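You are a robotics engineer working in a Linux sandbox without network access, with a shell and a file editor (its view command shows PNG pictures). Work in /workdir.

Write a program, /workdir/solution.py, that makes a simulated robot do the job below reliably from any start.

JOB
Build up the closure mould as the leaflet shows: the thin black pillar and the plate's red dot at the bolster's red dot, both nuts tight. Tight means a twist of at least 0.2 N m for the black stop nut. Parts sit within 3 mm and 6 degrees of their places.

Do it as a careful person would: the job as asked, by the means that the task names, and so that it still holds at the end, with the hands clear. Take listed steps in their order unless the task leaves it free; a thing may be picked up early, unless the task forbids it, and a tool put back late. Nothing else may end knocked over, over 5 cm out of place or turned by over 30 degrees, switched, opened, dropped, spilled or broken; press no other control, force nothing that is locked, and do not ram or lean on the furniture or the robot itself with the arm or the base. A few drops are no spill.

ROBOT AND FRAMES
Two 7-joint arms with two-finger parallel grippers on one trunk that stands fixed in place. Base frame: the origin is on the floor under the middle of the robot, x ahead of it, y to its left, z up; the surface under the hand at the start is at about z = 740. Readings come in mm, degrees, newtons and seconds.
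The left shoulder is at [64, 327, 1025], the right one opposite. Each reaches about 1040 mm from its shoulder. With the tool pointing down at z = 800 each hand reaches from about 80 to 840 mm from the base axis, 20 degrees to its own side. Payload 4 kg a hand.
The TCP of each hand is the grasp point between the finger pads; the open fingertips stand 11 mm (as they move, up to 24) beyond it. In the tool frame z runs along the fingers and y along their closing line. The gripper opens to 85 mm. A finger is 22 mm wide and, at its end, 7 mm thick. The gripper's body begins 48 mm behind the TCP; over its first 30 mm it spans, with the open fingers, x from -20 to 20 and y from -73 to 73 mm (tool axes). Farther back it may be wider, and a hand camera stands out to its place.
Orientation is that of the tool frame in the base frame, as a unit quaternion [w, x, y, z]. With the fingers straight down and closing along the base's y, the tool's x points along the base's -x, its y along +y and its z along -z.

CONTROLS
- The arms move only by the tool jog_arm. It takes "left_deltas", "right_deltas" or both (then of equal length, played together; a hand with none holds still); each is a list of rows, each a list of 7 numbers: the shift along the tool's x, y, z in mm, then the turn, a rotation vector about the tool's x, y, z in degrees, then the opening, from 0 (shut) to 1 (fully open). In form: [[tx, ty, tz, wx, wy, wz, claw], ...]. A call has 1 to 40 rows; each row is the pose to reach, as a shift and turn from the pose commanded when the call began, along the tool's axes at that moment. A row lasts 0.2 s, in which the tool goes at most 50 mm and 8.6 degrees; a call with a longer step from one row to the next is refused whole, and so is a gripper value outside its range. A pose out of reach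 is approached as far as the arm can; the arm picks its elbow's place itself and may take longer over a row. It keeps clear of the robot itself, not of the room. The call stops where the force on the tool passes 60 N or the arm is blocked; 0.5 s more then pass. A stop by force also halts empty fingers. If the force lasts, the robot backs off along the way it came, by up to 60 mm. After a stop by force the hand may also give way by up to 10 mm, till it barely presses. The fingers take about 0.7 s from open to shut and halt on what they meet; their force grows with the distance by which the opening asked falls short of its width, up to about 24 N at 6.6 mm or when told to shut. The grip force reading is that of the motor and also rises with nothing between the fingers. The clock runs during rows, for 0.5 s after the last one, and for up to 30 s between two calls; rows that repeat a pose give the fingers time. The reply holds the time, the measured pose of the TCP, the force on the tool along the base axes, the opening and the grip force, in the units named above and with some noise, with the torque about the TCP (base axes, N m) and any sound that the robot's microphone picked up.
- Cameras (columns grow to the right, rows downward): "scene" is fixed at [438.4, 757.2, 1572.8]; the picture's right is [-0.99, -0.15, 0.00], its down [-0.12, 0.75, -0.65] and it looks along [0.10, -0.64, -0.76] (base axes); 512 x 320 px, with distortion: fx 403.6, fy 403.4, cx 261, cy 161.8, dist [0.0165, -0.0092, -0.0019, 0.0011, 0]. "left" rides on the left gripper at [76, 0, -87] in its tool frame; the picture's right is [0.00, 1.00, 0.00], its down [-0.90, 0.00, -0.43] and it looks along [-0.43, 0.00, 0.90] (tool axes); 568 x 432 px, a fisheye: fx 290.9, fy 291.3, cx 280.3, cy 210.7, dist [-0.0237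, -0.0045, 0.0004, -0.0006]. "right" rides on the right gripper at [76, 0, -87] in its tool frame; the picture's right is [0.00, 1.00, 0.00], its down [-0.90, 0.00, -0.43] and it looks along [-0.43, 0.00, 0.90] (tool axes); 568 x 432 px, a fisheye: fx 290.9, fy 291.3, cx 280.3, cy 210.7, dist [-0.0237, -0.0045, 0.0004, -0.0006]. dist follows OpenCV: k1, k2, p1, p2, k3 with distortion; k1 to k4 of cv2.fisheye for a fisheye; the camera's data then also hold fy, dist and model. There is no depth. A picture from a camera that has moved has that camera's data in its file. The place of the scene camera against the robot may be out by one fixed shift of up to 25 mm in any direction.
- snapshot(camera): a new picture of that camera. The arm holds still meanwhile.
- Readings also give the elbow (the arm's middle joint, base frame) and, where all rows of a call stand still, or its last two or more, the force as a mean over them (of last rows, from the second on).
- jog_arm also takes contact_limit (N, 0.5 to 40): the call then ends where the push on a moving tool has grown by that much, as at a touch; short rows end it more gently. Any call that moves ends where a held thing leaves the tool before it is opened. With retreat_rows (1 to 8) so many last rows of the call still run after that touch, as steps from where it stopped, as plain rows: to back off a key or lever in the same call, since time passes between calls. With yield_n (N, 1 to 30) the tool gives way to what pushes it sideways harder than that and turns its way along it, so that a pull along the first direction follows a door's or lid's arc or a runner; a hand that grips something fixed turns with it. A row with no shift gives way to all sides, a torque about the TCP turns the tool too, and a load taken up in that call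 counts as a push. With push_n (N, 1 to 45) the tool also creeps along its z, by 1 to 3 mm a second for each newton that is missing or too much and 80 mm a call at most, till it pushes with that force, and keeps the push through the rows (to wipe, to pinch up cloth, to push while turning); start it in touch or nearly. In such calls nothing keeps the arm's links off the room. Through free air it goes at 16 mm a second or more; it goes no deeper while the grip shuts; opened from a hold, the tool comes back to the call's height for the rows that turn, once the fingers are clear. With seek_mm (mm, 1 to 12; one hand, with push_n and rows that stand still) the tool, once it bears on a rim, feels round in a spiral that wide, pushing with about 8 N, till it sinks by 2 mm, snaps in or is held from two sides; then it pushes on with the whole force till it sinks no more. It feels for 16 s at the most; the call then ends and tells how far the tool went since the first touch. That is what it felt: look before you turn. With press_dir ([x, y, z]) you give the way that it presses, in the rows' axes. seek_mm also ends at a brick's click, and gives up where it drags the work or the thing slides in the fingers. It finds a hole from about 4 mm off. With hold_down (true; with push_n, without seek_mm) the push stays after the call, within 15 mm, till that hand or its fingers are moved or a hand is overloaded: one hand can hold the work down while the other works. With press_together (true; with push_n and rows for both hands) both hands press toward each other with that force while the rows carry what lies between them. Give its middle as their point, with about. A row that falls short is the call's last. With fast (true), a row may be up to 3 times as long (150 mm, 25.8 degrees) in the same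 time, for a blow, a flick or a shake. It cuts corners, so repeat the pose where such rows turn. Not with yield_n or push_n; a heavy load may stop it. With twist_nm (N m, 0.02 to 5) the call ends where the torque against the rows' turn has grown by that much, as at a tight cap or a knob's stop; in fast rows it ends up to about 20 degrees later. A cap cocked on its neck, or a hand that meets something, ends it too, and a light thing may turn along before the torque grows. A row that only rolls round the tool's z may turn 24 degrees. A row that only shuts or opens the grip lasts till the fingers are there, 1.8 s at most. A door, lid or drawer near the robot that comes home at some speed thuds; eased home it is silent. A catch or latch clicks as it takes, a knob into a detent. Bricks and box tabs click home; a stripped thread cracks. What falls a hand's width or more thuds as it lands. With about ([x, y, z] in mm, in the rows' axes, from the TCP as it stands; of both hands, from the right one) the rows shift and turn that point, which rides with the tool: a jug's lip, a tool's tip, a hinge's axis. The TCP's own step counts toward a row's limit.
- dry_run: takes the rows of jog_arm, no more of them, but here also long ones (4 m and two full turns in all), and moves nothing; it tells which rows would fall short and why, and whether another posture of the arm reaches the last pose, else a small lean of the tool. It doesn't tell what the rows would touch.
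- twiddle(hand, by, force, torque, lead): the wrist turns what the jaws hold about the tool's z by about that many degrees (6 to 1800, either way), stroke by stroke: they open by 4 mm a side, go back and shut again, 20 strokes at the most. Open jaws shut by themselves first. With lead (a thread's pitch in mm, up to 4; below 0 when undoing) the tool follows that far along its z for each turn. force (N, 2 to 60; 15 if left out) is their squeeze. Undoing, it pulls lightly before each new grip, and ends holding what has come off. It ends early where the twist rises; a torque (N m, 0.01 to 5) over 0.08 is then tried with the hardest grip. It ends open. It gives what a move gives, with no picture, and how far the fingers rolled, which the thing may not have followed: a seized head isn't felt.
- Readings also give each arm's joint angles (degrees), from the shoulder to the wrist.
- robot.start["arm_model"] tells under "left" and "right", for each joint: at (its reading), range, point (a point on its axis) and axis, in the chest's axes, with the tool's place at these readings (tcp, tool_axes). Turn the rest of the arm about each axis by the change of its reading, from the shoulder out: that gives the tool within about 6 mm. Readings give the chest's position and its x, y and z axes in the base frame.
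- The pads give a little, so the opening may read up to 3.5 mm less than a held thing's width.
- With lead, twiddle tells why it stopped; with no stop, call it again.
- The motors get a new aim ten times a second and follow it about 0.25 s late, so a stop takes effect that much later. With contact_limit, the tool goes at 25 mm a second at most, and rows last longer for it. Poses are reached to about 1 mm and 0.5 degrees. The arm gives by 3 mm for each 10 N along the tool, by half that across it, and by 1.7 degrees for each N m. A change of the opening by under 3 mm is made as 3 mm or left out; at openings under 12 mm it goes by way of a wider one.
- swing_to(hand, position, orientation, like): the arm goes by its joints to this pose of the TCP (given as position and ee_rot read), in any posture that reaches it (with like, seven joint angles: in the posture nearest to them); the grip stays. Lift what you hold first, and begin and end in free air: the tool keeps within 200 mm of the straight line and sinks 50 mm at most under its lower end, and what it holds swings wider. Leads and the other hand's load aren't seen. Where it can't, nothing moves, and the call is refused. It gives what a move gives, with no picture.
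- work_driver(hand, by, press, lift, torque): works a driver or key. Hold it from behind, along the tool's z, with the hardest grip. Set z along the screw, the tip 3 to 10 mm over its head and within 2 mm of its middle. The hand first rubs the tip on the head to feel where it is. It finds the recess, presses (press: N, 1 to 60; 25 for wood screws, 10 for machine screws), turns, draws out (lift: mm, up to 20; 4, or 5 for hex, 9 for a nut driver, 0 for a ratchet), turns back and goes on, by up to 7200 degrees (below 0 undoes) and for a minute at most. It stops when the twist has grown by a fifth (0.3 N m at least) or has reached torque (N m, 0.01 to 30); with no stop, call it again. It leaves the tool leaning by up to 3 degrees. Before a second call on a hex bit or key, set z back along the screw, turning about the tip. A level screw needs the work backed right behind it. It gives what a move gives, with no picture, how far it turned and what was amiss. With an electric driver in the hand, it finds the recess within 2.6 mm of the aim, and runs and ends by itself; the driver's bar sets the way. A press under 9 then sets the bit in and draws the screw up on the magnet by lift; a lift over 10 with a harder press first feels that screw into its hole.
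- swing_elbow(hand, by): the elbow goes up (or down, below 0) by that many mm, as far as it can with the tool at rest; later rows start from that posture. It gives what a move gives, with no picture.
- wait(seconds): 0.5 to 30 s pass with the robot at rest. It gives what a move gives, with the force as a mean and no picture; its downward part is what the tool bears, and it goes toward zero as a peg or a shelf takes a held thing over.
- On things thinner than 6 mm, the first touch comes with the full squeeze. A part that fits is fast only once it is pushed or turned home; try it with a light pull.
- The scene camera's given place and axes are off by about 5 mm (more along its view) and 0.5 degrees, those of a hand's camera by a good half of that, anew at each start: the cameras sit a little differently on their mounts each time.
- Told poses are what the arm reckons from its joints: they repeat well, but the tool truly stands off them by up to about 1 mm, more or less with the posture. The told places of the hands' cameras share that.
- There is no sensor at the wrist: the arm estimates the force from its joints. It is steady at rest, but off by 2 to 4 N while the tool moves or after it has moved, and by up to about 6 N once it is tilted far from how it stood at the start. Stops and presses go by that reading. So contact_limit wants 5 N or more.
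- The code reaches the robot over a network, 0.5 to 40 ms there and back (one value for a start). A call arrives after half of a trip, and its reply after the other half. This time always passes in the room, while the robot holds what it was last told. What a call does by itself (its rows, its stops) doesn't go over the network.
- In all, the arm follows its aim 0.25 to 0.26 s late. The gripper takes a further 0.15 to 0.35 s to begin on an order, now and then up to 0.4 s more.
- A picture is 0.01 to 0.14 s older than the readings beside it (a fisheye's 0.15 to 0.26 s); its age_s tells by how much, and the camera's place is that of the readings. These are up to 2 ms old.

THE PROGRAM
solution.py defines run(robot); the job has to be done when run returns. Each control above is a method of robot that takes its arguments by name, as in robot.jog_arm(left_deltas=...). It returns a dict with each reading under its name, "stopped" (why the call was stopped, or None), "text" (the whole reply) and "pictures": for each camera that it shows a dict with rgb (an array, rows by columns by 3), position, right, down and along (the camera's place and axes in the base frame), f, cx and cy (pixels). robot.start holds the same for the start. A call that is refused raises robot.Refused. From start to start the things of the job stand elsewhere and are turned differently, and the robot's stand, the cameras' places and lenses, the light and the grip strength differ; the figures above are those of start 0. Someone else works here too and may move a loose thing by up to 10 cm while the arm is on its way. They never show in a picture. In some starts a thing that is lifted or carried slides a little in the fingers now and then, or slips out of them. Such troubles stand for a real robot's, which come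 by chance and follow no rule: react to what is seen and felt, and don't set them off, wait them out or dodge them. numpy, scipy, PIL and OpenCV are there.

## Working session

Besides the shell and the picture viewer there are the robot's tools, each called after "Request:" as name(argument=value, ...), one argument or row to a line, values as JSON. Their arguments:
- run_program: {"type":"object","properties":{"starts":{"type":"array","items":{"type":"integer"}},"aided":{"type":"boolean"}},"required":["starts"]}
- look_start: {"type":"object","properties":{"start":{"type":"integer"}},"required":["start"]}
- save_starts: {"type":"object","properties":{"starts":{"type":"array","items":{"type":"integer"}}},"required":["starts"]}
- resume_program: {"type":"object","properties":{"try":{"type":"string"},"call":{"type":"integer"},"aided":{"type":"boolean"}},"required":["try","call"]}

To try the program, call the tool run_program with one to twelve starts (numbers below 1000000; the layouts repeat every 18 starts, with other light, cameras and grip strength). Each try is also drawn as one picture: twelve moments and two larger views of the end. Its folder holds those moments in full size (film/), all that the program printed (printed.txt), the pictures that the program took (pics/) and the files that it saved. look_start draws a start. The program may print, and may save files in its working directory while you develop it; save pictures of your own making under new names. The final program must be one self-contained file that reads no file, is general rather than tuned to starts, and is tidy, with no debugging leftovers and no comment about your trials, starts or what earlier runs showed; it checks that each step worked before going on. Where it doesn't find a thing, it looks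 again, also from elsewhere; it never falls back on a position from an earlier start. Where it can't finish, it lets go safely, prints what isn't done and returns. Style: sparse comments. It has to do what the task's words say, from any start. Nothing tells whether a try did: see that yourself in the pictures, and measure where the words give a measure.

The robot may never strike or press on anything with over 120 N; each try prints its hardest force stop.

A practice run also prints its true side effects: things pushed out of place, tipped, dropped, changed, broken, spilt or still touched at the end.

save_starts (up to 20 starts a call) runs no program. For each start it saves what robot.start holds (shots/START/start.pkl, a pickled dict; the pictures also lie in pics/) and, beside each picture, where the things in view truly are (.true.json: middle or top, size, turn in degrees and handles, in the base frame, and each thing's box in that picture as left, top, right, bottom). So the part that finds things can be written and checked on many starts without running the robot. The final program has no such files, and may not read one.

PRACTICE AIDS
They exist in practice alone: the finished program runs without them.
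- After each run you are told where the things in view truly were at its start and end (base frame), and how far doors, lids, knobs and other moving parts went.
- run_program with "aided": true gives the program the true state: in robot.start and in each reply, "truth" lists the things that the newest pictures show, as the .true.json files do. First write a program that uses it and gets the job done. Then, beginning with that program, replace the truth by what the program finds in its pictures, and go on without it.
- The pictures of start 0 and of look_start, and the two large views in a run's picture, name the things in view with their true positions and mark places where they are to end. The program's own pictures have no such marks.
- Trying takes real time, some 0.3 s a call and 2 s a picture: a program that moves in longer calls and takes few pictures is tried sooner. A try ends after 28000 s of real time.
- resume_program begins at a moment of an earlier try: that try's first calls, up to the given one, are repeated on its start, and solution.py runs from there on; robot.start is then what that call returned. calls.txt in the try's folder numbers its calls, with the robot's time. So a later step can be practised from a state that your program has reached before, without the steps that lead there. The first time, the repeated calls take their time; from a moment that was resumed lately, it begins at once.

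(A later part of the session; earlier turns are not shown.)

```bash
cd /workdir/dev; wc -l p*.py; cat build.py; cat p1_geom.py
```

```text
  187 p1_geom.py
  356 p2_things.py
  183 p2b_hunt.py
  192 p3_arm.py
  152 p4_plan.py
  336 p5_look.py
  406 p6_job.py
 1812 total
import re, sys
final = 'final' in sys.argv
parts = ['p1_geom', 'p2_things', 'p2b_hunt', 'p3_arm', 'p4_plan', 'p5_look', 'p6_job'] + ([] if final else ['log'])
s = ''.join(open(f'/workdir/dev/{p}.py').read() for p in parts)
if final:
    s = ''.join(l for l in s.splitlines(True) if not re.match(r'\s*(log|dev_note)\(', l) and not l.rstrip().endswith('# dev'))
for extra in sys.argv[1:]:
    if extra.endswith('.py'): s += '\n\n' + open(extra).read()
open('/workdir/solution.py', 'w').write(s)
compile(s, 'solution.py', 'exec')
print(len(s.splitlines()), 'lines')
"""Builds up the closure mould: cores, pillars, springs, plate, rings, stop nuts."""
import collections
import contextlib
import copy
import functools
import itertools
from types import SimpleNamespace

import cv2
import numpy as np
from scipy import ndimage
from scipy.spatial.transform import Rotation

TABLE = 740.0
UP = np.array([0.0, 0.0, 1.0])
FLIP = np.diag([1.0, -1.0, -1.0])
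CAMERA_AT = np.array([76.0, 0.0, -87.0])
SIGHT = np.array([-0.43, 0.0, 0.9])


# ---------------------------------------------------------------- geometry

def turn(vec):
    return Rotation.from_rotvec(vec, degrees=True).as_matrix()


def turn_of(R):
    return Rotation.from_matrix(R).as_rotvec(degrees=True)


def rz(deg):
    c, s = np.cos(np.radians(deg)), np.sin(np.radians(deg))
    return np.array([[c, -s, 0], [s, c, 0], [0, 0, 1.0]])


def wrap(deg, period=360.0):
    return (deg + period / 2) % period - period / 2


def heading(v):
    return float(np.degrees(np.arctan2(v[1], v[0])))


def unit(v):
    return v / (np.linalg.norm(v, axis=-1, keepdims=True) + 1e-12)


def apart(a, b):
    return float(np.hypot(a[0] - b[0], a[1] - b[1]))


def at(p, z):
    return np.array([p[0], p[1], z], float)


def angle(a, b):
    return float(np.degrees(np.arccos(np.clip(unit(a) @ unit(b), -1, 1))))


def align(a, b):
    """The least turn that takes direction a to direction b."""
    axis = np.cross(a, b)
    return turn(unit(axis) * np.degrees(np.arctan2(np.linalg.norm(axis), np.dot(a, b))))


def tool(az, lean=0.0):
    """Tool pointing down, its camera toward az and its fingers leaning that way."""
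    return rz(az) @ turn([0, -lean, 0]) @ FLIP


def split(R):
    """Tool axes as an azimuth and the tilt that is left over."""
    az = heading(align(R[:, 2], -UP) @ R[:, 0])
    return az, turn_of(rz(-az) @ R @ FLIP)


def grid(x0, x1, y0, y1, z, step):
    x, y = np.meshgrid(np.arange(x0, x1, step), np.arange(y0, y1, step))
    return np.stack([x, y, np.full_like(x, z, dtype=float)], -1)


# ---------------------------------------------------------------- pictures

def ramp(v, a, b):
    return np.clip((v - a) / (b - a), 0, 1).astype(np.float32)


class View:
    """One picture with its camera, and colour maps relative to the bench's mat."""

    def __init__(self, pic):
        self.rgb = np.asarray(pic['rgb'], np.float32)
        self.p = np.array(pic['position'], float)
        u, _, vt = np.linalg.svd(np.array([pic['right'], pic['down'], pic['along']], float).T)
        self.R = u @ vt
        self.f = np.array([pic['f'], pic.get('fy', pic['f'])], float)
        self.c = np.array([pic['cx'], pic['cy']], float)
        self.dist = np.array(pic.get('dist', np.zeros(5)), float)
        self.fisheye = pic.get('model') == 'fisheye'
        self.lens = np.zeros(self.rgb.shape[:2], np.float32)
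        self.lens[3:-3, 3:-3] = 1
        if self.fisheye:
            rows, cols = np.indices(self.lens.shape)
            self.lens[np.hypot(cols - self.c[0], rows - self.c[1]) > 0.98 * self.f[0]] = 0
        self.open = self.lens.copy()
        self.maps = self.classify()

    def classify(self):
        log = np.log(cv2.GaussianBlur(self.rgb, (0, 0), 0.8) + 8)
        r, b, light = log[..., 0] - log[..., 1], log[..., 2] - log[..., 1], log.mean(2)
        mat = (r < -0.12) & (b < -0.04) & (r < b) & (b > 1.2 * r) & (light > 4.0)
        if mat.sum() < 500:
            mat = light > 4.0
        r, b, light = (m - np.median(m[mat]) for m in (r, b, light))
        lit = ramp(light, -0.85, -0.55)
        return {'mat': ramp(np.hypot(r, b), 0.14, 0.07) * lit,
                'steel': ramp(r, 0.08, 0.16) * ramp(r, 0.4, 0.3) * ramp(b, -0.02, 0.04) * ramp(b, 0.45, 0.35) * lit,
                'blue': ramp(b - r, 0.25, 0.45) * ramp(b, 0.25, 0.4),
                'gold': ramp(r - b, 0.25, 0.45) * ramp(b, 0.0, -0.1),
                'red': ramp(r, 0.35, 0.6) * ramp(b, -0.05, 0.05),
                'dark': ramp(light, -0.4, -0.8) * ramp(b - r, 0.35, 0.2) * ramp(r - b, 0.35, 0.2)}

    def cover(self, balls):
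        """Marks the pixels that these balls hide."""
        far = np.linalg.norm(balls[:, :3] - self.p, axis=1)
        ahead = (balls[:, :3] - self.p) @ self.R[:, 2] > 0.25 * far
        ahead &= far > 2 * balls[:, 3]
        for uv, size in zip(self.project(balls[ahead, :3]), balls[ahead, 3] / far[ahead]):
            cv2.circle(self.open, (int(uv[0]), int(uv[1])), int(1.2 * size * self.f[0] + 9), 0, -1)

    def shifted(self, mount):
        view = copy.copy(self)
        view.p, view.R = self.p + self.R @ mount[:3], self.R @ turn(mount[3:6])
        return view

    def tinted(self):
        """The picture's colours alone, without its light and shade."""
        view = copy.copy(self)
        view.rgb = 300 * (self.rgb + 10) / (self.rgb + 10).mean(2, keepdims=True)
        return view

    def project(self, pts):
        q = (np.asarray(pts, float) - self.p) @ self.R
        k = self.dist
        if self.fisheye:
            r = np.hypot(q[..., 0], q[..., 1]) + 1e-9
            t = np.arctan2(r, q[..., 2])
            t2 = np.minimum(t * t, 2.0)
            s = t * (1 + t2 * (k[0] + t2 * (k[1] + t2 * (k[2] + t2 * k[3])))) / r
            return q[..., :2] * s[..., None] * self.f + self.c
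        xy = q[..., :2] / np.maximum(q[..., 2:], 1.0)
        r2 = np.minimum((xy * xy).sum(-1, keepdims=True), 1.5)
        return xy * (1 + r2 * (k[0] + r2 * k[1])) * self.f + self.c

    def depths(self, things):
        """How far it is to these things at each pixel of a hand's camera."""
        rows, cols = np.indices(self.lens.shape)[:, ::2, ::2]
        xy = (np.stack([cols, rows], -1) + 0.5 - self.c) / self.f
        r = np.linalg.norm(xy, axis=2, keepdims=True)
        t = r / (1 + r ** 2 * (self.dist[0] + r ** 2 * self.dist[1]))
        rays = np.dstack([unit(xy) * np.sin(t), np.cos(t)]) @ self.R.T
        depth = np.full(rows.shape, 1e4, np.float32)
        for thing in things:
            far = np.linalg.norm(thing.middle - self.p)
            cone = rays @ (thing.middle - self.p) > np.sqrt(max(far ** 2 - (thing.size + 3) ** 2, 0))
            aimed, way = rays[cone], np.full(cone.sum(), max(far - thing.size, 0.0))
            for _ in range(18):
                gap = thing.distance(self.p + way[:, None] * aimed)
                way += gap * (gap > 1)
            depth[cone] = np.minimum(depth[cone], np.where(gap < 2, way, 1e4))
        return cv2.resize(depth, self.lens.shape[::-1], interpolation=cv2.INTER_NEAREST)

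    def sample(self, img, pts):
        uv = self.project(pts).astype(np.float32)
        return cv2.remap(img, uv[..., 0], uv[..., 1], cv2.INTER_LINEAR)


def find_bench(views):
    """The way the bench faces, and its extent (near, far, right, left) in axes turned that way."""
    pts = grid(-200, 1400, -1400, 1400, TABLE, 8)
    mat = np.max([v.sample(v.maps['mat'], pts) for v in views], 0) > 0.6
    labels, count = ndimage.label(ndimage.binary_opening(mat, iterations=3))
    sizes = np.bincount(labels.ravel())[1:]
    xy = pts[np.isin(labels, 1 + np.flatnonzero(sizes > 0.15 * sizes.max()))][:, :2]
    facing = float(max(range(-80, 81), key=lambda a: np.percentile(xy @ rz(a)[:2, 0], 0.3)))
    low, high = np.percentile(xy @ rz(facing)[:2, :2], [0.3, 99.7], axis=0)
    return facing, np.array([low[0], high[0], low[1], high[1]])
```

```bash
cd /workdir/dev; cat p2_things.py
```

```text
# ---------------------------------------------------------------- the things

def rod(r, z0, z1, edges='', x=0.0):
    return SimpleNamespace(x=x, a=r, b=None, z0=z0, z1=z1, edges=edges)


def block(a, b, z0, z1, edges='', x=0.0):
    return SimpleNamespace(x=x, a=a, b=b, z0=z0, z1=z1, edges=edges)


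def circle(x, y, z, r, n=28):
    a = np.arange(n) * 2 * np.pi / n
    return np.column_stack([x + r * np.cos(a), y + r * np.sin(a), np.full(n, z), -np.sin(a), np.cos(a), 0 * a])


def segment(p, q, gap=2.5):
    p, q = np.array(p, float), np.array(q, float)
    n = int(np.clip(np.linalg.norm(q - p) / gap, 1, 24))
    s = (np.arange(n)[:, None] + 1) / (n + 1)
    return np.hstack([p + s * (q - p), np.tile(unit(q - p), (n, 1))])


def oblong(x, y, z, a, b):
    c = [(x + a, y + b, z), (x - a, y + b, z), (x - a, y - b, z), (x + a, y - b, z)]
    return np.vstack([segment(c[i - 1], c[i]) for i in range(4)])


CORNERS = [(-1, -1), (-1, 1), (1, 1), (1, -1)]
POCKETS = [(33.0 * a, 27.0 * b) for a, b in CORNERS]
BORES = [(76.0 * a, 46.0 * b) for a, b in CORNERS]
STUDS = [(-80.0, 0.0), (80.0, 0.0)]
SLOTS = [-78.0, -26.0, 26.0, 78.0]
DECK = 52.0

# Each thing stands on z = 0. Edges to fit: top, bottom, sides; 'o' keeps the outline only.
SOLIDS = {
    'bolster': [block(97.5, 65.5, 0, DECK), block(121, 65.5, 0, 10)] + [rod(4, DECK, DECK + 43, x=x) for x, _ in STUDS],
    'plate': [block(96, 61.5, 0, 10, 't'), rod(5.5, 10, 25), rod(9.8, 25, 43, 't')],
    'rack': [block(105, 20, 0, 30.5, 't')],
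    'leaflet': [block(212, 3, 0, 300)],
    'stand': [block(98, 213, 0, 3, x=96), block(45, 130, 0, 180, x=150)],
    'finger': [block(11, 7, 0, 60)],
    'core': [block(13.75, 13.75, 0, 15.5, 'ts'), rod(11, 15.5, 68, 's'), rod(8.95, 68, 72, 't')],
    'pillar': [rod(6.4, 0, 1.5, 'b'), rod(8, 1.5, 81.5, 's'), rod(6.4, 81.5, 83, 't')],
    'thin pillar': [rod(5.5, 0, 1.5, 'b'), rod(7, 1.5, 81.5, 's'), rod(5.5, 81.5, 83, 't')],
    'spring': [rod(12.6, 2, 23.2, 'tbso')],
    'ring': [rod(15, 0, 8), rod(17.5, 8, 16, 'ts')],
    'nut': [rod(7.7, 0, 22, 'bso'), rod(13.8, 22, 33.7, 'tbso')],
}
MARKS = {
    'bolster': [oblong(x, y, DECK, 15.5, 15.5) for x, y in POCKETS] + [circle(-55.2, -56.2, DECK, 5.3)]
    + [circle(x, y, DECK, 9.1 if k else 8.0) for k, (x, y) in enumerate(BORES)],
    'plate': [circle(x, y, 10, 15.7) for x, y in POCKETS] + [circle(-56.3, -52.5, 10, 5.2)]
    + [circle(x, y, 10, 8.8 if k else 7.8) for k, (x, y) in enumerate(BORES)] + [circle(x, y, 10, 5.2) for x, y in STUDS],
    'leaflet': [segment((x, -3, 0), (x, -3, 297)) for x in (-210, 210)] + [segment((-210, -3, 0), (210, -3, 0))],
    'ring': [circle(0, 0, 16, 11.4)],
}


class Thing:
    def __init__(self, kind, p, R=None):
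        self.kind, self.p, self.R = kind, np.array(p, float), np.eye(3) if R is None else R
        self.solids = SOLIDS[kind]
        self.height = max(s.z1 for s in self.solids)
        self.size = max(np.linalg.norm([abs(s.x) + s.a, s.b or 0, self.height / 2]) for s in self.solids)

    @property
    def yaw(self):
        return heading(self.R[:, 0])

    @property
    def tilt(self):
        return angle(self.R[:, 2], UP)

    @property
    def upright(self):
        return self.tilt < 18

    @property
    def middle(self):
        return self.place([0, 0, self.height / 2])

    def place(self, local):
        return self.p + np.asarray(local, float) @ self.R.T

    def moved(self, p, R):
        other = copy.copy(self)
        other.p, other.R = np.array(p, float), R
        return other

    def flipped(self):
        return self.moved(self.place([0, 0, self.height]), self.R @ FLIP)

    def swung(self, deg):
        return self.moved(self.middle + rz(deg) @ (self.p - self.middle), rz(deg) @ self.R)

    def out_of(self, p, R):
        """This thing, given in the frame (p, R), in the base frame."""
        return self.moved(p + R @ self.p, R @ self.R)

    def into(self, p, R):
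        return self.moved((self.p - p) @ R, R.T @ self.R)

    def distance(self, pts):
        q = (pts - self.p) @ self.R
        best = np.inf
        for s in self.solids:
            x, y = q[..., 0] - s.x, q[..., 1]
            d = [np.hypot(x, y) - s.a] if s.b is None else [abs(x) - s.a, abs(y) - s.b]
            d = np.array(d + [abs(q[..., 2] - (s.z0 + s.z1) / 2) - (s.z1 - s.z0) / 2])
            best = np.minimum(best, np.sqrt((np.maximum(d, 0) ** 2).sum(0)) + np.minimum(d.max(0), 0))
        return best

    def hulls(self, margin=0.0):
        """Points round each solid."""
        return [self.place(np.vstack([circle(s.x, 0, z, s.a + margin, 10) if s.b is None
                                      else oblong(s.x, 0, z, s.a + margin, s.b + margin)[::2]
                                      for z in (s.z0, s.z1 + margin)])[:, :3]) for s in self.solids]

    def skin(self):
        """Points all over the sides."""
        return self.place(np.vstack([circle(s.x, 0, z, s.a, 12) if s.b is None else oblong(s.x, 0, z, s.a, s.b)[::2]
                                     for s in self.solids for z in np.linspace(s.z0, s.z1, int((s.z1 - s.z0) / 8) + 2)])[:, :3])

    def edges(self, eye, others=()):
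        """Points and tangents of the edges that can be seen from eye."""
        e = (eye - self.p) @ self.R
        found = list(MARKS.get(self.kind, []))
        for s in self.solids:
            for z in [z for z, key in ((s.z1, 't'), (s.z0, 'b')) if key in s.edges]:
                found.append(circle(s.x, 0, z, s.a, 36) if s.b is None else oblong(0, 0, z, s.a, s.b))
            if 's' in s.edges and s.b is not None:
                found += [segment((a * s.a, b * s.b, s.z0), (a * s.a, b * s.b, s.z1), 4) for a, b in CORNERS]
            elif 's' in s.edges and np.hypot(e[0], e[1]) > 1.5 * s.a:
                for sign in (-1, 1):
                    rim = rz(heading(e) + sign * np.degrees(np.arccos(s.a / np.hypot(e[0], e[1]))))[:, 0] * s.a
                    found.append(segment(at(rim, s.z0), at(rim, s.z1), 3.5))
        found = np.vstack(found)
        pts, tangents = self.place(found[:, :3]), found[:, 3:] @ self.R.T
        back = unit(eye - pts)
        across = np.cross(back, tangents)
        keep = np.linalg.norm(across, axis=1) > 0.25
        ray = pts[:, None] + np.arange(1.5, 95, 1.5)[:, None] * back[:, None]
        keep &= self.distance(ray).min(1) > -0.3
        for other in others:
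            if other.distance(ray[:, ::8]).min() < 10:
                keep &= other.distance(ray).min(1) > 0.7
        if 'o' in self.solids[0].edges:
            line = pts[:, None] + np.arange(-40, 40, 1.0)[:, None] * back[:, None]
            aside = 0.6 * unit(across)[:, None]
            keep &= np.maximum(self.distance(line + aside).min(1), self.distance(line - aside).min(1)) > 0
        return pts[keep], tangents[keep]


class Mould(Thing):
    """The bolster with the parts built onto it, which are kept in its own frame."""

    def __init__(self, bolster):
        super().__init__('bolster', bolster.p, bolster.R)
        self.built = []

    def pieces(self):
        return [Thing('bolster', self.p, self.R)] + [t.out_of(self.p, self.R) for t in self.built]

    def edges(self, eye, others=()):
        pieces = self.pieces()
        found = [t.edges(eye, [*others, *(o for o in pieces if o is not t)]) for t in pieces]
        return np.vstack([f[0] for f in found]), np.vstack([f[1] for f in found])


# ---------------------------------------------------------------- finding things

def disc(r0, r1, centres=((0, 0),)):
    g = grid(-r1, r1 + 0.1, -r1, r1 + 0.1, 0, min(1.0, r1 / 4))[..., :2].reshape(-1, 2)
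    g = g[(np.hypot(*g.T) >= r0) & (np.hypot(*g.T) <= r1)]
    return np.vstack([g + c for c in centres])


def patch(x0, x1, y0, y1):
    return grid(x0, x1 + 0.1, y0, y1 + 0.1, 0, 1.0 if x1 - x0 < 80 else 2.0)[..., :2].reshape(-1, 2)


def frame(a, b, width):
    g = patch(-a - width, a + width, -b - width, b + width)
    return g[(abs(g[:, 0]) > a) | (abs(g[:, 1]) > b)]


def holed(a, b, holes):
    g = patch(-a, a, -b, b)
    for centres, r in holes:
        g = g[np.linalg.norm(g[:, None] - np.array(centres), axis=2).min(1) > r]
    return g


def pose_on_table(kind, x, y, yaw, tilt=0):
    if kind == 'leaflet':
        return Thing(kind, [x, y, TABLE], rz(yaw) @ turn([-30, 0, 0]))
    thing = Thing(kind, [0, 0, 0], rz(yaw) @ turn([0, tilt, 0]))
    lowest = np.vstack(thing.hulls())[:, 2].min() if tilt else 0
    return thing.moved([x, y, TABLE] - at(thing.middle, lowest), thing.R)


# Looks from above: grid step, yaw step, yaw period and layers of (colour, height, points, weight).
LOOKS = {
    'bolster': (4, 4, 360, [('steel', DECK, holed(94, 62, [(BORES, 11), (POCKETS, 21)]), 0.4),
                            ('dark', DECK, disc(0, 6, BORES), 0.25), ('red', DECK, disc(0, 4, [(-55, -56)]), 0.2),
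                            ('mat', 0, frame(135, 95, 12), 0.15)]),
    'plate': (4, 4, 360, [('steel', 10, holed(93, 59, [(BORES, 11), (POCKETS, 18), ([(0, 0)], 20)]), 0.35),
                          ('mat', 10, disc(0, 11, POCKETS), 0.25), ('red', 10, disc(0, 4, [(-56, -52.5)]), 0.2),
                          ('mat', 0, frame(100, 66, 8), 0.2)]),
    'rack': (3, 3, 180, [('steel', 30, holed(103, 18, [([(x, 0) for x in SLOTS], 11)]), 0.6),
                         ('steel', 30, frame(107, 22, 6), -0.6), ('mat', 0, frame(115, 32, 8), 0.4)]),
    'leaflet': (6, 3, 360, [('steel', 15, patch(-206, 206, 2, 14), 0.4), ('steel', 50, patch(-206, 206, 20, 40), 0.2),
                            ('mat', 0, patch(-210, 210, -16, -4), 0.3),
                            ('mat', 15, np.vstack([patch(216, 230, 0, 16), patch(-230, -216, 0, 16)]), 0.1)]),
    'core': (2, 15, 90, [('steel', 72, disc(0, 9), 0.65), ('steel', 72, disc(13, 17), -0.45),
                           ('steel', 14, holed(13, 13, [([(0, 0)], 12)]), 0.35), ('steel', 14, frame(16, 16, 4), -0.25)]),
    'spring': (1.5, 360, 360, [('blue', 22, disc(9.5, 12.5), 0.6), ('blue', 12, disc(9.5, 12.5), 0.4),
                               ('blue', 12, disc(19, 23), -0.6)]),
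    'ring': (1.5, 360, 360, [('gold', 16, disc(12.5, 17), 1.0), ('gold', 12, disc(21, 25), -0.6)]),
    'nut': (1.5, 360, 360, [('dark', 30, disc(6, 13), 0.7), ('dark', 10, disc(0, 7), 0.3),
                            ('dark', 30, disc(16, 20), -0.8)]),
    'lying nut': (2, 12, 360, [('dark', 14, patch(6, 16, -13, 13), 0.5), ('dark', 14, patch(-16, 4, -7, 7), 0.5),
                                ('dark', 14, np.vstack([patch(-17, 2, 10, 15), patch(-17, 2, -15, -10)]), -0.5),
                                ('dark', 14, frame(20, 17, 4), -0.5)]),
}


def search(views, look, area, facing=0.0, known=(), count=1, least=0.5):
    """The best places for a look within area (in axes turned by facing), with known things blanked out."""
    step, yaw_step, period, layers = LOOKS[look]
    masks = []
    for view in views:
        masks.append(view.open.copy())
        for hull in (h for thing in known for h in thing.hulls(2.0)):
            if ((hull - view.p) @ view.R[:, 2]).max() > 0:
                cv2.fillConvexPoly(masks[-1], cv2.convexHull(view.project(hull).astype(np.int32)), 0)
    size = int(max(np.hypot(*pts.T).max() for _, _, pts, _ in layers) / step) + 2
    x0, x1, y0, y1 = np.array(area) + np.array([-1, 1, -1, 1]) * size * step
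    fields = []
    for colour, z, _, _ in layers:
        pts = grid(x0, x1, y0, y1, TABLE + z, step) @ rz(facing).T
        total = weight = 0
        for view, mask in zip(views, masks):
            w = view.sample(mask, pts) * unit(view.p - pts)[..., 2].astype(np.float32) ** 4
            total, weight = total + w * view.sample(view.maps[colour], pts), weight + w
        seen = np.minimum(weight / 0.05, 1)
        fields.append((total / (weight + 1e-6) * seen, seen))
    best = np.full(fields[0][0].shape, -1.0)
    best_yaw = np.zeros(best.shape)
    for yaw in np.arange(0, period, yaw_step):
        score = 0
        for (_, _, pts, gain), (value, seen) in zip(layers, fields):
            cells = np.rint(pts @ rz(yaw)[:2, :2].T / step).astype(int) + size
            kernel = np.zeros((2 * size + 1, 2 * size + 1), np.float32)
            np.add.at(kernel, (cells[:, 1], cells[:, 0]), 1 / len(pts))
            score = score + gain * cv2.filter2D(value, -1, kernel) / np.maximum(cv2.filter2D(seen, -1, kernel), 0.7)
        best_yaw[score > best] = yaw
        best = np.maximum(best, score)
    best, best_yaw = best[size:-size, size:-size], best_yaw[size:-size, size:-size]
    xy = grid(x0, x1, y0, y1, 0, step)[size:-size, size:-size] @ rz(facing).T
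    found = []
    while len(found) < count and best.max() > least:
        k = np.unravel_index(best.argmax(), best.shape)
        thing = pose_on_table(look.replace('lying ', ''), *xy[k][:2], best_yaw[k] + facing, 90 * look.startswith('lying'))
        thing.score = float(best[k])
        found.append(thing)
        best[np.linalg.norm(xy - xy[k], axis=2) < 24] = -1
    return found


def edge_profiles(view, uv, normals, span):
    """Edge strength along the normals, every half pixel."""
    t = np.arange(-span - 2, span + 2.1, 0.5)
    tangents = normals[:, ::-1] * [1, -1]
    line = uv[:, None] + t[:, None] * normals[:, None]
    colour = 0
    for k in (-1.5, 0, 1.5):
        q = (line + k * tangents[:, None]).astype(np.float32)
        colour = colour + cv2.remap(view.rgb, q[..., 0], q[..., 1], cv2.INTER_LINEAR) / 3
    slope = ndimage.gaussian_filter1d(colour, 1.3, axis=1, order=1)[:, 4:-4] * 2
    grey = slope.mean(2, keepdims=True)
    return np.sqrt(grey[..., 0] ** 2 + 4 * ((slope - grey) ** 2).mean(2))


def fit(thing, views, slack, pivot=None, others=(), masked=True, mount_slack=None):
    """Fits the thing's edges to the pictures.

    slack is the doubt about its pose: three shifts and three turns, about pivot = (point, axes).
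    With mount_slack the camera's place on the hand is fitted too.
    Returns the fitted thing, with the share of its edges that were found, and the mount's correction.
    """
    origin, axes = pivot or (thing.middle, np.eye(3))
    sigma = np.r_[slack, np.zeros(6) if mount_slack is None else mount_slack]
    free = np.flatnonzero(sigma)
    rng = np.random.default_rng(0)

    def posed(u):
        x = np.zeros(12)
        x[free] = u * sigma[free]
        S = turn(axes @ x[3:6])
        return thing.moved(origin + axes @ x[:3] + S @ (thing.p - origin), S @ thing.R), x[6:]

    u, share = np.zeros(len(free)), 0.0
    for span, scatter in ((22, 1.0), (8, 0.25), (4, 0), (2.5, 0), (2, 0)):
        now, mount = posed(u)
        nudged = [posed(u + 0.01 * d) for d in np.eye(len(u))]
        rates, profiles = [], []
        for view in views:
            cam = view.shifted(mount)
            pts, tangents = now.edges(cam.p, others)
            if len(pts) == 0:
                continue
            keep = cam.sample(view.open if masked else view.lens, pts[None])[0] > 0.5
            pts, tangents = pts[keep], tangents[keep]
            if len(pts) == 0:
                continue
            uv = cam.project(pts)
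            normals = unit(cam.project(pts + 0.1 * tangents) - uv)[:, ::-1] * [1, -1]
            local = (pts - now.p) @ now.R
            rates.append(np.stack([((view.shifted(m).project(t.place(local)) - uv) * normals).sum(1) * 100
                                   for t, m in nudged], 1))
            profiles.append(edge_profiles(view, uv, normals, span))
        if sum(map(len, rates)) < 15:
            share = 0.0
            break
        rates, profiles = np.vstack(rates), np.vstack(profiles)
        each = np.arange(len(rates))
        if scatter:
            worth = ndimage.gaussian_filter1d(profiles / (profiles + 8), 2.5 * scatter + 0.5, axis=1)
            worth = np.pad(worth - np.median(worth, axis=1, keepdims=True), ((0, 0), (1, 1)))
            tries = np.zeros((1, len(u)))
            for size, n in ((1.0, 250), (0.4, 50), (0.15, 25), (0.06, 15)):
                tries = np.vstack([tries] + [c + size * scatter * rng.standard_normal((n * (12 // len(tries)), len(u)))
                                             for c in tries])
                cells = np.clip(np.rint(2 * (tries @ rates.T + span)).astype(int) + 1, 0, worth.shape[1] - 1)
                merit = worth[each, cells].mean(1) - 0.004 * ((u + tries) ** 2).sum(1)
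                tries = tries[np.argsort(-merit)[:12]]
            u = u + tries[0]
            continue
        offsets = np.arange(-span, span + 0.1, 0.5)
        k = np.clip((profiles * np.exp(-0.5 * (offsets / span) ** 2)).argmax(1), 1, len(offsets) - 2)
        a, b, c = profiles[each, k - 1], profiles[each, k], profiles[each, k + 1]
        gap = offsets[k] + 0.5 * np.clip(0.5 * (a - c) / np.minimum(a - 2 * b + c, -1e-6), -1, 1)
        trust = ramp(b, 1.5, 6) * (b >= np.maximum(a, c))
        d = np.zeros(len(u))
        for _ in range(6):
            w = trust / (1 + ((gap - rates @ d) / 0.6) ** 2)
            d = np.linalg.solve(rates.T @ (rates * w[:, None]) + np.eye(len(u)), rates.T @ (w * gap) - u)
        u = u + d
        share = float(np.mean((abs(gap - rates @ d) < 1.0) & (trust > 0.4)))
    result, mount = posed(u)
    result.share = share
    return result, mount
```

```bash
cd /workdir/dev; cat p2b_hunt.py p3_arm.py
```

```text
# ---------------------------------------------------------------- finding fallen parts

COLOURS = {'core': 'steel', 'pillar': 'steel', 'thin pillar': 'dark', 'spring': 'blue', 'ring': 'gold', 'nut': 'dark'}
LYING = {'core': 93, 'pillar': 90, 'thin pillar': 90, 'spring': 90, 'ring': 90, 'nut': 90}
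HOLES = {'bolster': [oblong(x, y, DECK - 16, 14, 14) for x, y in POCKETS] + [circle(x, y, DECK - 25, 7) for x, y in BORES],
         'rack': [circle(x, 0, 6, 7) for x in SLOTS]}
RIM, FACE = 32, 12


@functools.lru_cache(maxsize=None)
def outlines(kind):
    """Points either side of a part's outline and of its near end's rim, seen from every sixth degree off its axis."""
    found = []
    for tilt in range(0, 181, 6):
        part, mask = Thing(kind, [0, 0, 0], turn([0, tilt, 0])), np.zeros((400, 400), np.uint8)
        part.p = -part.middle
        for hull in part.hulls():
            cv2.fillConvexPoly(mask, cv2.convexHull(np.rint(4 * hull[:, :2] + 200).astype(np.int32)), 1)
        line = (cv2.findContours(mask, cv2.RETR_EXTERNAL, cv2.CHAIN_APPROX_NONE)[0][0][:, 0] - 200) / 4
        k = np.arange(RIM) * len(line) // RIM
        out = 2.3 * unit(line[(k + 8) % len(line)] - line[k - 8])[:, ::-1] * [-1, 1]
        rays = np.dstack([np.repeat((line[k] - out / 3)[:, None], 100, 1), np.tile(np.arange(50, -50, -1), (RIM, 1))])
        depth = 50 - np.maximum(part.distance(rays), 0).argmin(1)
        end, z = (part.solids[-1], part.height) if tilt < 90 else (part.solids[0], 0)
        found.append(np.vstack([pts for sign in (-1, 1) for pts in (
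            np.column_stack([line[k] + sign * out, depth]), part.place(circle(0, 0, z, end.a + 2.3 * sign, FACE)[:, :3]))]))
    return np.array(found, np.float32)


class Relief:
    """The heights at which a falling part meets the bench or these things."""

    def __init__(self, things):
        self.z = np.full((1500, 1500), TABLE, np.float32)
        for thing in sorted(things, key=lambda t: t.kind != 'bolster'):
            for hull in thing.hulls() if thing.kind != 'leaflet' else []:
                under = cv2.fillConvexPoly(np.zeros(self.z.shape, np.uint8), cv2.convexHull(self.cells(hull)), 1) > 0
                self.z[under] = np.maximum(self.z[under], hull[:, 2].max())
            for hole in HOLES.get(thing.kind, []):
                rim = thing.place(hole[:, :3])
                cv2.fillConvexPoly(self.z, cv2.convexHull(self.cells(rim)), rim[0, 2])
        self.low, self.high = cv2.erode(self.z, np.ones((3, 3))), cv2.dilate(self.z, np.ones((3, 3)))

    @staticmethod
    def cells(pts):
        return np.clip(np.rint(pts[..., :2] / 2 + 750), 0, 1499).astype(np.int32)

    def settle(self, part, middles, axes):
        """Lets these poses down onto the relief; returns their middles and whether they would stay so."""
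        spots = [(z - part.height / 2, s.a * share) for s in part.solids
                 for z, share in itertools.product(np.linspace(s.z0, s.z1, int((s.z1 - s.z0) / 12) + 2), (1, -0.6))]
        along, radius = np.array(spots).T
        under = along[:, None] * axes[:, None] + radius[:, None] * unit(axes * axes[:, 2:] - UP)[:, None]
        x, y = np.moveaxis(self.cells(middles[:, None] + under), -1, 0)
        low, high = self.low[y, x] - under[..., 2], self.high[y, x] - under[..., 2]
        z = np.clip(middles[:, 2], low.max(1) - 1, np.minimum(high.max(1), low.max(1) + 20) + 1)
        borne = high > z[:, None] - 5
        stays = borne[:, along > -8].any(1) & borne[:, along < 8].any(1) | (abs(axes[:, 2]) > 0.99)
        return np.column_stack([middles[:, :2], z]), stays


def grain(rgb):
    """The direction of the edges at each pixel, as cosine and sine of twice their normal's angle."""
    r, g, b = np.moveaxis(np.log(cv2.GaussianBlur(rgb, (0, 0), 0.9) + 20), -1, 0)
    dy, dx = np.gradient(np.dstack([g, 2 * (r - g), 2 * (b - g)]), axis=(0, 1))
    double = np.dstack([(dx * dx - dy * dy).sum(2), (2 * dx * dy).sum(2)])
    return double / ((dx * dx + dy * dy).sum(2, keepdims=True) + 0.035 ** 2)


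def distinct(pool, count):
    """The best rows (middle, axis, merit), leaving out near repeats."""
    pool, kept = pool[np.argsort(-pool[:, 6])[:8000]], []
    while len(pool) and len(kept) < count:
        kept.append(pool[0])
        pool = pool[(np.linalg.norm(pool[:, :3] - pool[0, :3], axis=1) > 9) | (pool[:, 3:6] @ pool[0, 3:6] < 0.9)]
    return np.array(kept).reshape(-1, 7)


class Hunt:
    """Searches pictures for a round part in any pose in which it can rest."""

    def __init__(self, views, kind, known):
        self.views, self.part, self.known, self.relief = views, Thing(kind, [0, 0, 0]), known, Relief(known)
        steel = COLOURS[kind] == 'steel'
        # Weights of edge direction, contrast, colour inside, colour outside and share in sight; then of the end's rim.
        self.weights = np.array([1.2, 0.7, 0.3, -0.2, 0.35, 1.7, 1.15] if steel else [0.5, 0.3, 1, -1, -0.4, 0.3, 0])
        self.least = 0.62 if steel else 0.42
        self.shades, self.cues = [], []
        for view in views:
            depth = view.depths(known)
            new = (cv2.morphologyEx(depth, cv2.MORPH_GRADIENT, np.ones((5, 5))) < 16).astype(np.float32)
            for thing in (t for t in known if t.kind in MARKS or t.kind == 'core'):
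                for u, v in view.project(thing.edges(view.p, known)[0]).astype(int):
                    cv2.circle(new, (u, v), 3, 0, -1)
            bare = cv2.erode(depth, np.ones((5, 5))) > 5000
            depth *= cv2.erode(view.depths([t for t in known if t.kind in ('leaflet', 'stand')]), np.ones((7, 7))) > 5000
            colour = view.maps[COLOURS[kind]]
            if steel:
                colour = np.where(bare, np.maximum(colour, 0.7 * view.maps['dark']), 0.5 * colour)
            edges = cv2.GaussianBlur(grain(view.rgb) * new[..., None], (0, 0), 1.2)
            self.shades.append(np.dstack([np.log(cv2.GaussianBlur(view.rgb, (0, 0), 1.0) + 20), colour]))
            self.cues.append(np.dstack([depth * view.open, new, edges]))

    def seeds(self, pts):
        """Those points which show the part's colour wherever they are in sight."""
        hits, sights = np.zeros(len(pts)), np.zeros(len(pts))
        for view, cues in zip(self.views, self.cues):
            u, v = np.clip(np.rint(view.project(pts)), 0, np.array(view.open.shape[::-1]) - 1).astype(int).T
            seen = cues[v, u, 0] > np.linalg.norm(pts - view.p, axis=1) + 8
            hits, sights = hits + seen * cv2.dilate(view.maps[COLOURS[self.part.kind]], np.ones((3, 3)))[v, u], sights + seen
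            keep = sights - hits < 0.3 * len(self.views) + 0.5
            pts, hits, sights = pts[keep], hits[keep], sights[keep]
        return pts[(sights >= 2) & (hits > 0.7 * sights)]

    def merit(self, middles, axes):
        """How well the outlines of these poses show in the pictures."""
        total, sights = np.zeros(len(middles)), np.zeros(len(middles))
        for view, shades, cues in zip(self.views, self.shades, self.cues):
            uv = view.project(middles)
            shown = np.flatnonzero((abs(uv - view.c) < view.c).all(1))
            if len(shown) == 0:
                continue
            c, axis, uv = middles[shown], axes[shown], uv[shown]
            far = np.linalg.norm(view.p - c, axis=1, keepdims=True).astype(np.float32)
            back = (view.p - c) / far
            cos = np.clip((axis * back).sum(1), -1, 1)
            side = unit(np.cross(back, axis))
            scale = np.stack([view.project(c + d) - uv for d in (np.cross(side, back), side)], 1).astype(np.float32)
            pts = outlines(self.part.kind)[np.rint(np.degrees(np.arccos(cos)) / 6).astype(int)]
            q = uv[:, None].astype(np.float32) + pts[..., :2] @ scale * (far / (far - pts[..., 2]))[..., None]
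            inner, outer = np.split(cv2.remap(shades, q, None, cv2.INTER_LINEAR), 2, axis=1)
            a, b = np.split(q, 2, axis=1)
            depth, new, even, odd = np.moveaxis(cv2.remap(cues, (a + b) / 2, None, cv2.INTER_NEAREST), -1, 0)
            seen = (depth > far - pts[:, :RIM + FACE, 2] - 4).astype(np.float32)
            seen[:, RIM:] *= cos[:, None] ** 2
            x, y = np.moveaxis(b - a, -1, 0)
            along = (even * (x * x - y * y) + odd * 2 * x * y) / (x * x + y * y + 1e-3)
            step = inner[..., :3] - outer[..., :3]
            contrast = abs(step[..., 1]) + 3 * (abs(step[..., 0] - step[..., 1]) + abs(step[..., 2] - step[..., 1]))
            contrast = (contrast / (contrast + 0.25) - 0.3) * new
            terms = [(t * seen)[:, :RIM].sum(1) for t in (along, contrast, inner[..., 3] - 0.5, outer[..., 3] - 0.5, 1)]
            terms += [(t * seen)[:, RIM:].sum(1) for t in (along, contrast)]
            weight = (300 / far[:, 0]) ** 2
            total[shown] += weight * (self.weights @ terms) / RIM
            sights[shown] += weight * (0.5 + 0.5 * seen[:, :RIM].mean(1))
        return total / (sights + 1)

    def rated(self, middles, axes):
        middles, stays = self.relief.settle(self.part, middles, axes)
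        return np.column_stack([middles[stays], axes[stays], self.merit(middles[stays], axes[stays])])

    def polished(self, row):
        R = rz(heading(row[3:6])) @ turn([0, angle(row[3:6], UP), 0])
        square, lean = self.part.kind == 'core', 100 / self.part.size
        fits = []
        for spin in (0, 30, 60) if square else (0,):
            part = self.part.moved(row[:3] - self.part.height / 2 * row[3:6], R @ rz(spin))
            part.score = row[6]
            fits.append(fit(part, self.views, [2, 2, 3, lean, lean, 10 * square], (part.middle, part.R), self.known)[0])
        return max(fits, key=lambda t: t.share)

    def among(self, pts):
        """The likely poses near these points, best first."""
        seeds, rng, part, n = self.seeds(pts), np.random.default_rng(0), self.part, 20000
        if len(seeds) == 0:
            return []
        squash = np.array([[1, 1, 0.05], [1, 1, 0.05], [1, 1, 1], [1, 1, 0.5], [0.002, 0.002, 1]])[np.arange(n) % 5]
        pool = []
        for _ in range(int(np.clip(len(seeds) / 500, 2, 16))):
            middles = seeds[rng.integers(len(seeds), size=n)] + rng.normal(0, 8 if part.height < 30 else 3, (n, 3))
            pool.append(self.rated(middles * [1, 1, 0], unit(rng.normal(size=(n, 3)) * squash)))
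        pool = np.vstack(pool)
        for size, kept in ((1.0, 160), (0.7, 80), (0.5, 50), (0.3, 30), (0.2, 20)):
            pool = np.repeat(distinct(pool, kept), 100, 0)
            noise = size * rng.normal(size=(len(pool), 7)) * (np.arange(len(pool)) % 100 > 0)[:, None]
            pool = self.rated(pool[:, :3] + 3 * noise[:, :3] + 0.12 * part.height * noise[:, 6:] * pool[:, 3:6],
                              unit(pool[:, 3:6] + 5 / part.size * noise[:, 3:6] * (np.arange(len(pool)) % 2)[:, None]))
        found = [self.polished(row) for row in distinct(pool, 10) if row[6] > 0.7 * self.least]
        found.sort(key=lambda t: -t.score - t.share)
        log('  hunt', part.kind, len(seeds), *['%.2f+%.2f(%.0f,%.0f,%.0f t%.0f)' % (t.score, t.share, *t.middle, t.tilt) for t in found[:6]])
        return found


# ---------------------------------------------------------------- the arms

class Astray(Exception):
    """Something is not as it was thought to be, and the spot has to be looked at."""

    def __init__(self, what, spot, yaw=0.0):
        super().__init__(what)
        self.spot, self.yaw = np.array(spot), yaw


class Stuck(Exception):
    """The job cannot go on."""


def tip_length(width):
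    """How far the fingertips stand beyond the TCP."""
    return np.sqrt(57.15 ** 2 - (width / 2 - 5.5) ** 2) - 32.8


@functools.lru_cache(maxsize=None)
def hand_balls(width):
    """The hand as balls (x, y, z, radius) in the tool frame."""
    w, t = width / 2, tip_length(width)
    elbow = (56 + 0.22 * w, -63 - 0.5 * w)
    bars = [((w + 3.5, t - 3.5), (w + 3.5, t - 35), 11, 3.5),
            ((w + 10.5, t - 9), (w + 10.5, t - 37), 10, 3.5),
            ((w + 7, t - 44), (w + 25, t - 49), 14, 7),
            ((w + 7, t - 48), (13, -75), 19.5, 7),
            ((w + 25, t - 49), elbow, 15, 7),
            ((0, -62), (14, -62), 20, 14),
            ((0, -85), (30, -80), 20, 14),
            ((0, -125), (0, -330), 0, 42)]
    balls = [(79, 0, -95, 22), (-48, 0, -90, 17), (-48, 0, -106, 17),
             (56, -26, -152, 24), (56, 0, -152, 24), (56, 26, -152, 24)]
    balls += [(x, y, t - 1, 1) for x in (-10, 10) for y in (w + 1, w + 6, -w - 1, -w - 6)]
    for a, b, half, r in bars:
        for y, z in np.linspace(a, b, int(apart(a, b) / (1.6 * r)) + 2):
            for x in np.linspace(r - half, half - r, int(half / r) + 1) if half else [0]:
                balls += [(x, y, z, r), (x, -y, z, r)] if y else [(x, y, z, r)]
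    return np.array(balls, float)


def carried(balls, p, R):
    return np.column_stack([p + balls[:, :3] @ R.T, balls[:, 3]])


class Arm:
    def __init__(self, robot, name):
        self.robot, self.name = robot, name
        self.side = 1 if name == 'left' else -1
        model, start = robot.start['arm_model'][name], robot.start
        points = np.array(model['point'])
        self.shoulder = np.array(start['chest position']) + at(points[0], points[1][2])
        self.upper = np.linalg.norm(points[3] - points[1])
        self.fore = np.linalg.norm(points[5] - points[3])
        self.hand = np.linalg.norm(np.array(model['tcp']) - points[5])
        self.swing_sign = np.sign(model['axis'][0][2])
        self.roll_sign = -np.sign(np.dot(model['axis'][6], model['tool_axes'][2]))
        self.mount = np.zeros(6)
        self.opening = 85.0
        self.held, self.gripped = None, 0.0
        self.read(start)

    def read(self, reply):
        self.p = np.array(reply[self.name + '_position'], float)
        self.R = Rotation.from_quat(np.roll(reply[self.name + '_ee_rot'], -1)).as_matrix()
        self.width = float(reply[self.name + '_width'])
        self.force = np.array(reply[self.name + '_ft_force'], float)
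        self.joints = np.array(reply[self.name + '_joint angles'], float)
        self.stopped = reply.get('stopped')
        self.aim = self.p, self.R
        self.reply = reply  # dev
        return reply

    def take(self, held):
        self.held, self.gripped = held, min(self.width, PARTS[held.kind].width)

    def load(self):
        """The held thing in the base frame."""
        return self.held.out_of(self.p, self.R)

    def body(self):
        """Hand and load as balls in the tool frame."""
        if self.held is None:
            return hand_balls(round(min(max(self.width, self.opening), 85)))
        pts = np.vstack(self.held.hulls())
        return np.vstack([hand_balls(round(self.width)), np.column_stack([pts, np.ones(len(pts))])])

    def snap(self):
        view = View(self.robot.snapshot(camera=self.name)['pictures'][self.name])
        view.cover(carried(hand_balls(round(min(self.width, 85))), self.p, self.R))
        view.arm = self
        dev_picture(self)  # dev
        return view.shifted(self.mount)

    def bearing(self, p, R):
        return heading(p - self.hand * R[:, 2] - self.shoulder)

    def strain(self, p, R):
        """Zero for an easy pose, one at the limit of reach or of a joint."""
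        line = p - self.hand * R[:, 2] - self.shoulder
        d = np.linalg.norm(line)
        reach = (d - (self.upper + self.fore - 60)) / 48
        if d > self.upper + self.fore - 2 or d < 280:
            return max(reach, 2.0)
        along = (d * d + self.upper ** 2 - self.fore ** 2) / (2 * d)
        line = line / d
        elbow = line * along + unit(UP - line * line[2]) * np.sqrt(self.upper ** 2 - along ** 2)
        out = unit(at(line, 0))
        slope = np.degrees(np.arcsin(elbow @ out / self.upper))
        fore = unit(line * d - elbow)
        bend = np.degrees(np.arccos(np.clip(fore @ R[:, 2], -1, 1)))
        hinge = unit(np.cross(fore, R[:, 2]))
        twist = np.degrees(np.arccos(np.clip(hinge @ [-out[1], out[0], 0], -1, 1)))
        roll = np.degrees(np.arccos(np.clip(-hinge @ R[:, 1], -1, 1)))
        return max(0.0, reach, (24 - slope) / 14, (40 - bend) / 20, (bend - 95) / 17, (twist - 60) / 45, (roll - 100) / 55)

    def jog(self, poses, **options):
        """Plays (position, axes) rows, given in the base frame."""
        claw = float(np.clip(self.opening / 85, 0, 1))
        for first in range(0, len(poses), 40):
            chunk, (p, R) = poses[first:first + 40], self.aim
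            rows = [[*map(float, R.T @ (q - p)), *map(float, turn_of(R.T @ S)), claw] for q, S in chunk]
            self.read(self.robot.jog_arm(**{self.name + '_deltas': rows}, **options))
            p, R = chunk[-1]
            dev_move(self, p, R, len(chunk), options)  # dev
            stopped = self.stopped
            self.check_grip()
            if stopped:
                return False
            if 'push_n' not in options and self.near(p, R, 2.5):
                # Rows count from the commanded pose, of which the reading is only a rough sign.
                self.aim = p + 0.3 * (self.p - p), turn(0.3 * turn_of(self.R @ R.T)) @ R
        return True

    def check_grip(self):
        if self.held and 'left the tool' in (self.stopped or ''):
            self.read(self.robot.wait(seconds=0.8))
        if self.held and self.width < self.gripped - 6:
            load, self.held = self.load(), None
            log('DROPPED', load.kind, load.middle)
            self.rise(50, step=12.0)
            raise Astray('the %s slipped out of the fingers' % load.kind, load.middle, load.yaw)

    def near(self, p, R, within):
        return np.linalg.norm(self.p - p) < within and np.linalg.norm(turn_of(self.R.T @ R)) < within * 0.7

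    def rows(self, goals, step):
        """Straight rows through the goals, turning the way that keeps the last joint off its stops."""
        poses, (p, R) = [], self.aim
        az, tilt = split(R)
        roll = self.roll_sign * self.joints[6]
        roll += wrap(az - self.bearing(p, R) - roll)
        for q, S in goals:
            new_az, new_tilt = split(S)
            new_roll = wrap(new_az - self.bearing(q, S))
            swing = wrap(self.bearing(q, S) - self.bearing(p, R)) + new_roll - roll
            if abs(wrap(swing)) < 20:
                new_roll, swing = new_roll + wrap(swing) - swing, wrap(swing)
            n = int(max(np.linalg.norm(q - p) / step, np.hypot(swing, np.linalg.norm(new_tilt - tilt)) / 7.5)) + 1
            for s in np.arange(1, n + 1) / n:
                poses.append((p + s * (q - p), rz(az + s * swing) @ turn(tilt + s * (new_tilt - tilt)) @ FLIP))
            p, R, az, tilt, roll = q, S, new_az, new_tilt, new_roll
        return poses

    def go(self, *goals, step=20.0, rest=1, **options):
        poses = self.rows(goals, step)
        return self.jog(poses + poses[-1:] * rest, **options)

    def settle(self, p, R, step=10.0):
        for _ in range(3):
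            if not self.go((p, R), step=step) or self.near(p, R, 1.0):
                break

    def grip(self, opening):
        self.opening = opening
        self.jog([self.aim] * 2)

    def rise(self, by, **options):
        return self.go((self.aim[0] + by * UP, self.aim[1]), **options)

    def unfold(self, p, R):
        """Goes to a pose in the plain elbow-up posture."""
        like = [float(self.swing_sign * self.bearing(p, R)), 30.0, 0.0, 80.0, 0.0, 60.0, 0.0]
        quat = np.roll(Rotation.from_matrix(R).as_quat(), 1)
        try:
            self.read(self.robot.swing_to(hand=self.name, position=p.tolist(), orientation=quat.tolist(), like=like))
        except self.robot.Refused:
            log('swing refused')
            self.go((p, R), step=40.0)
```

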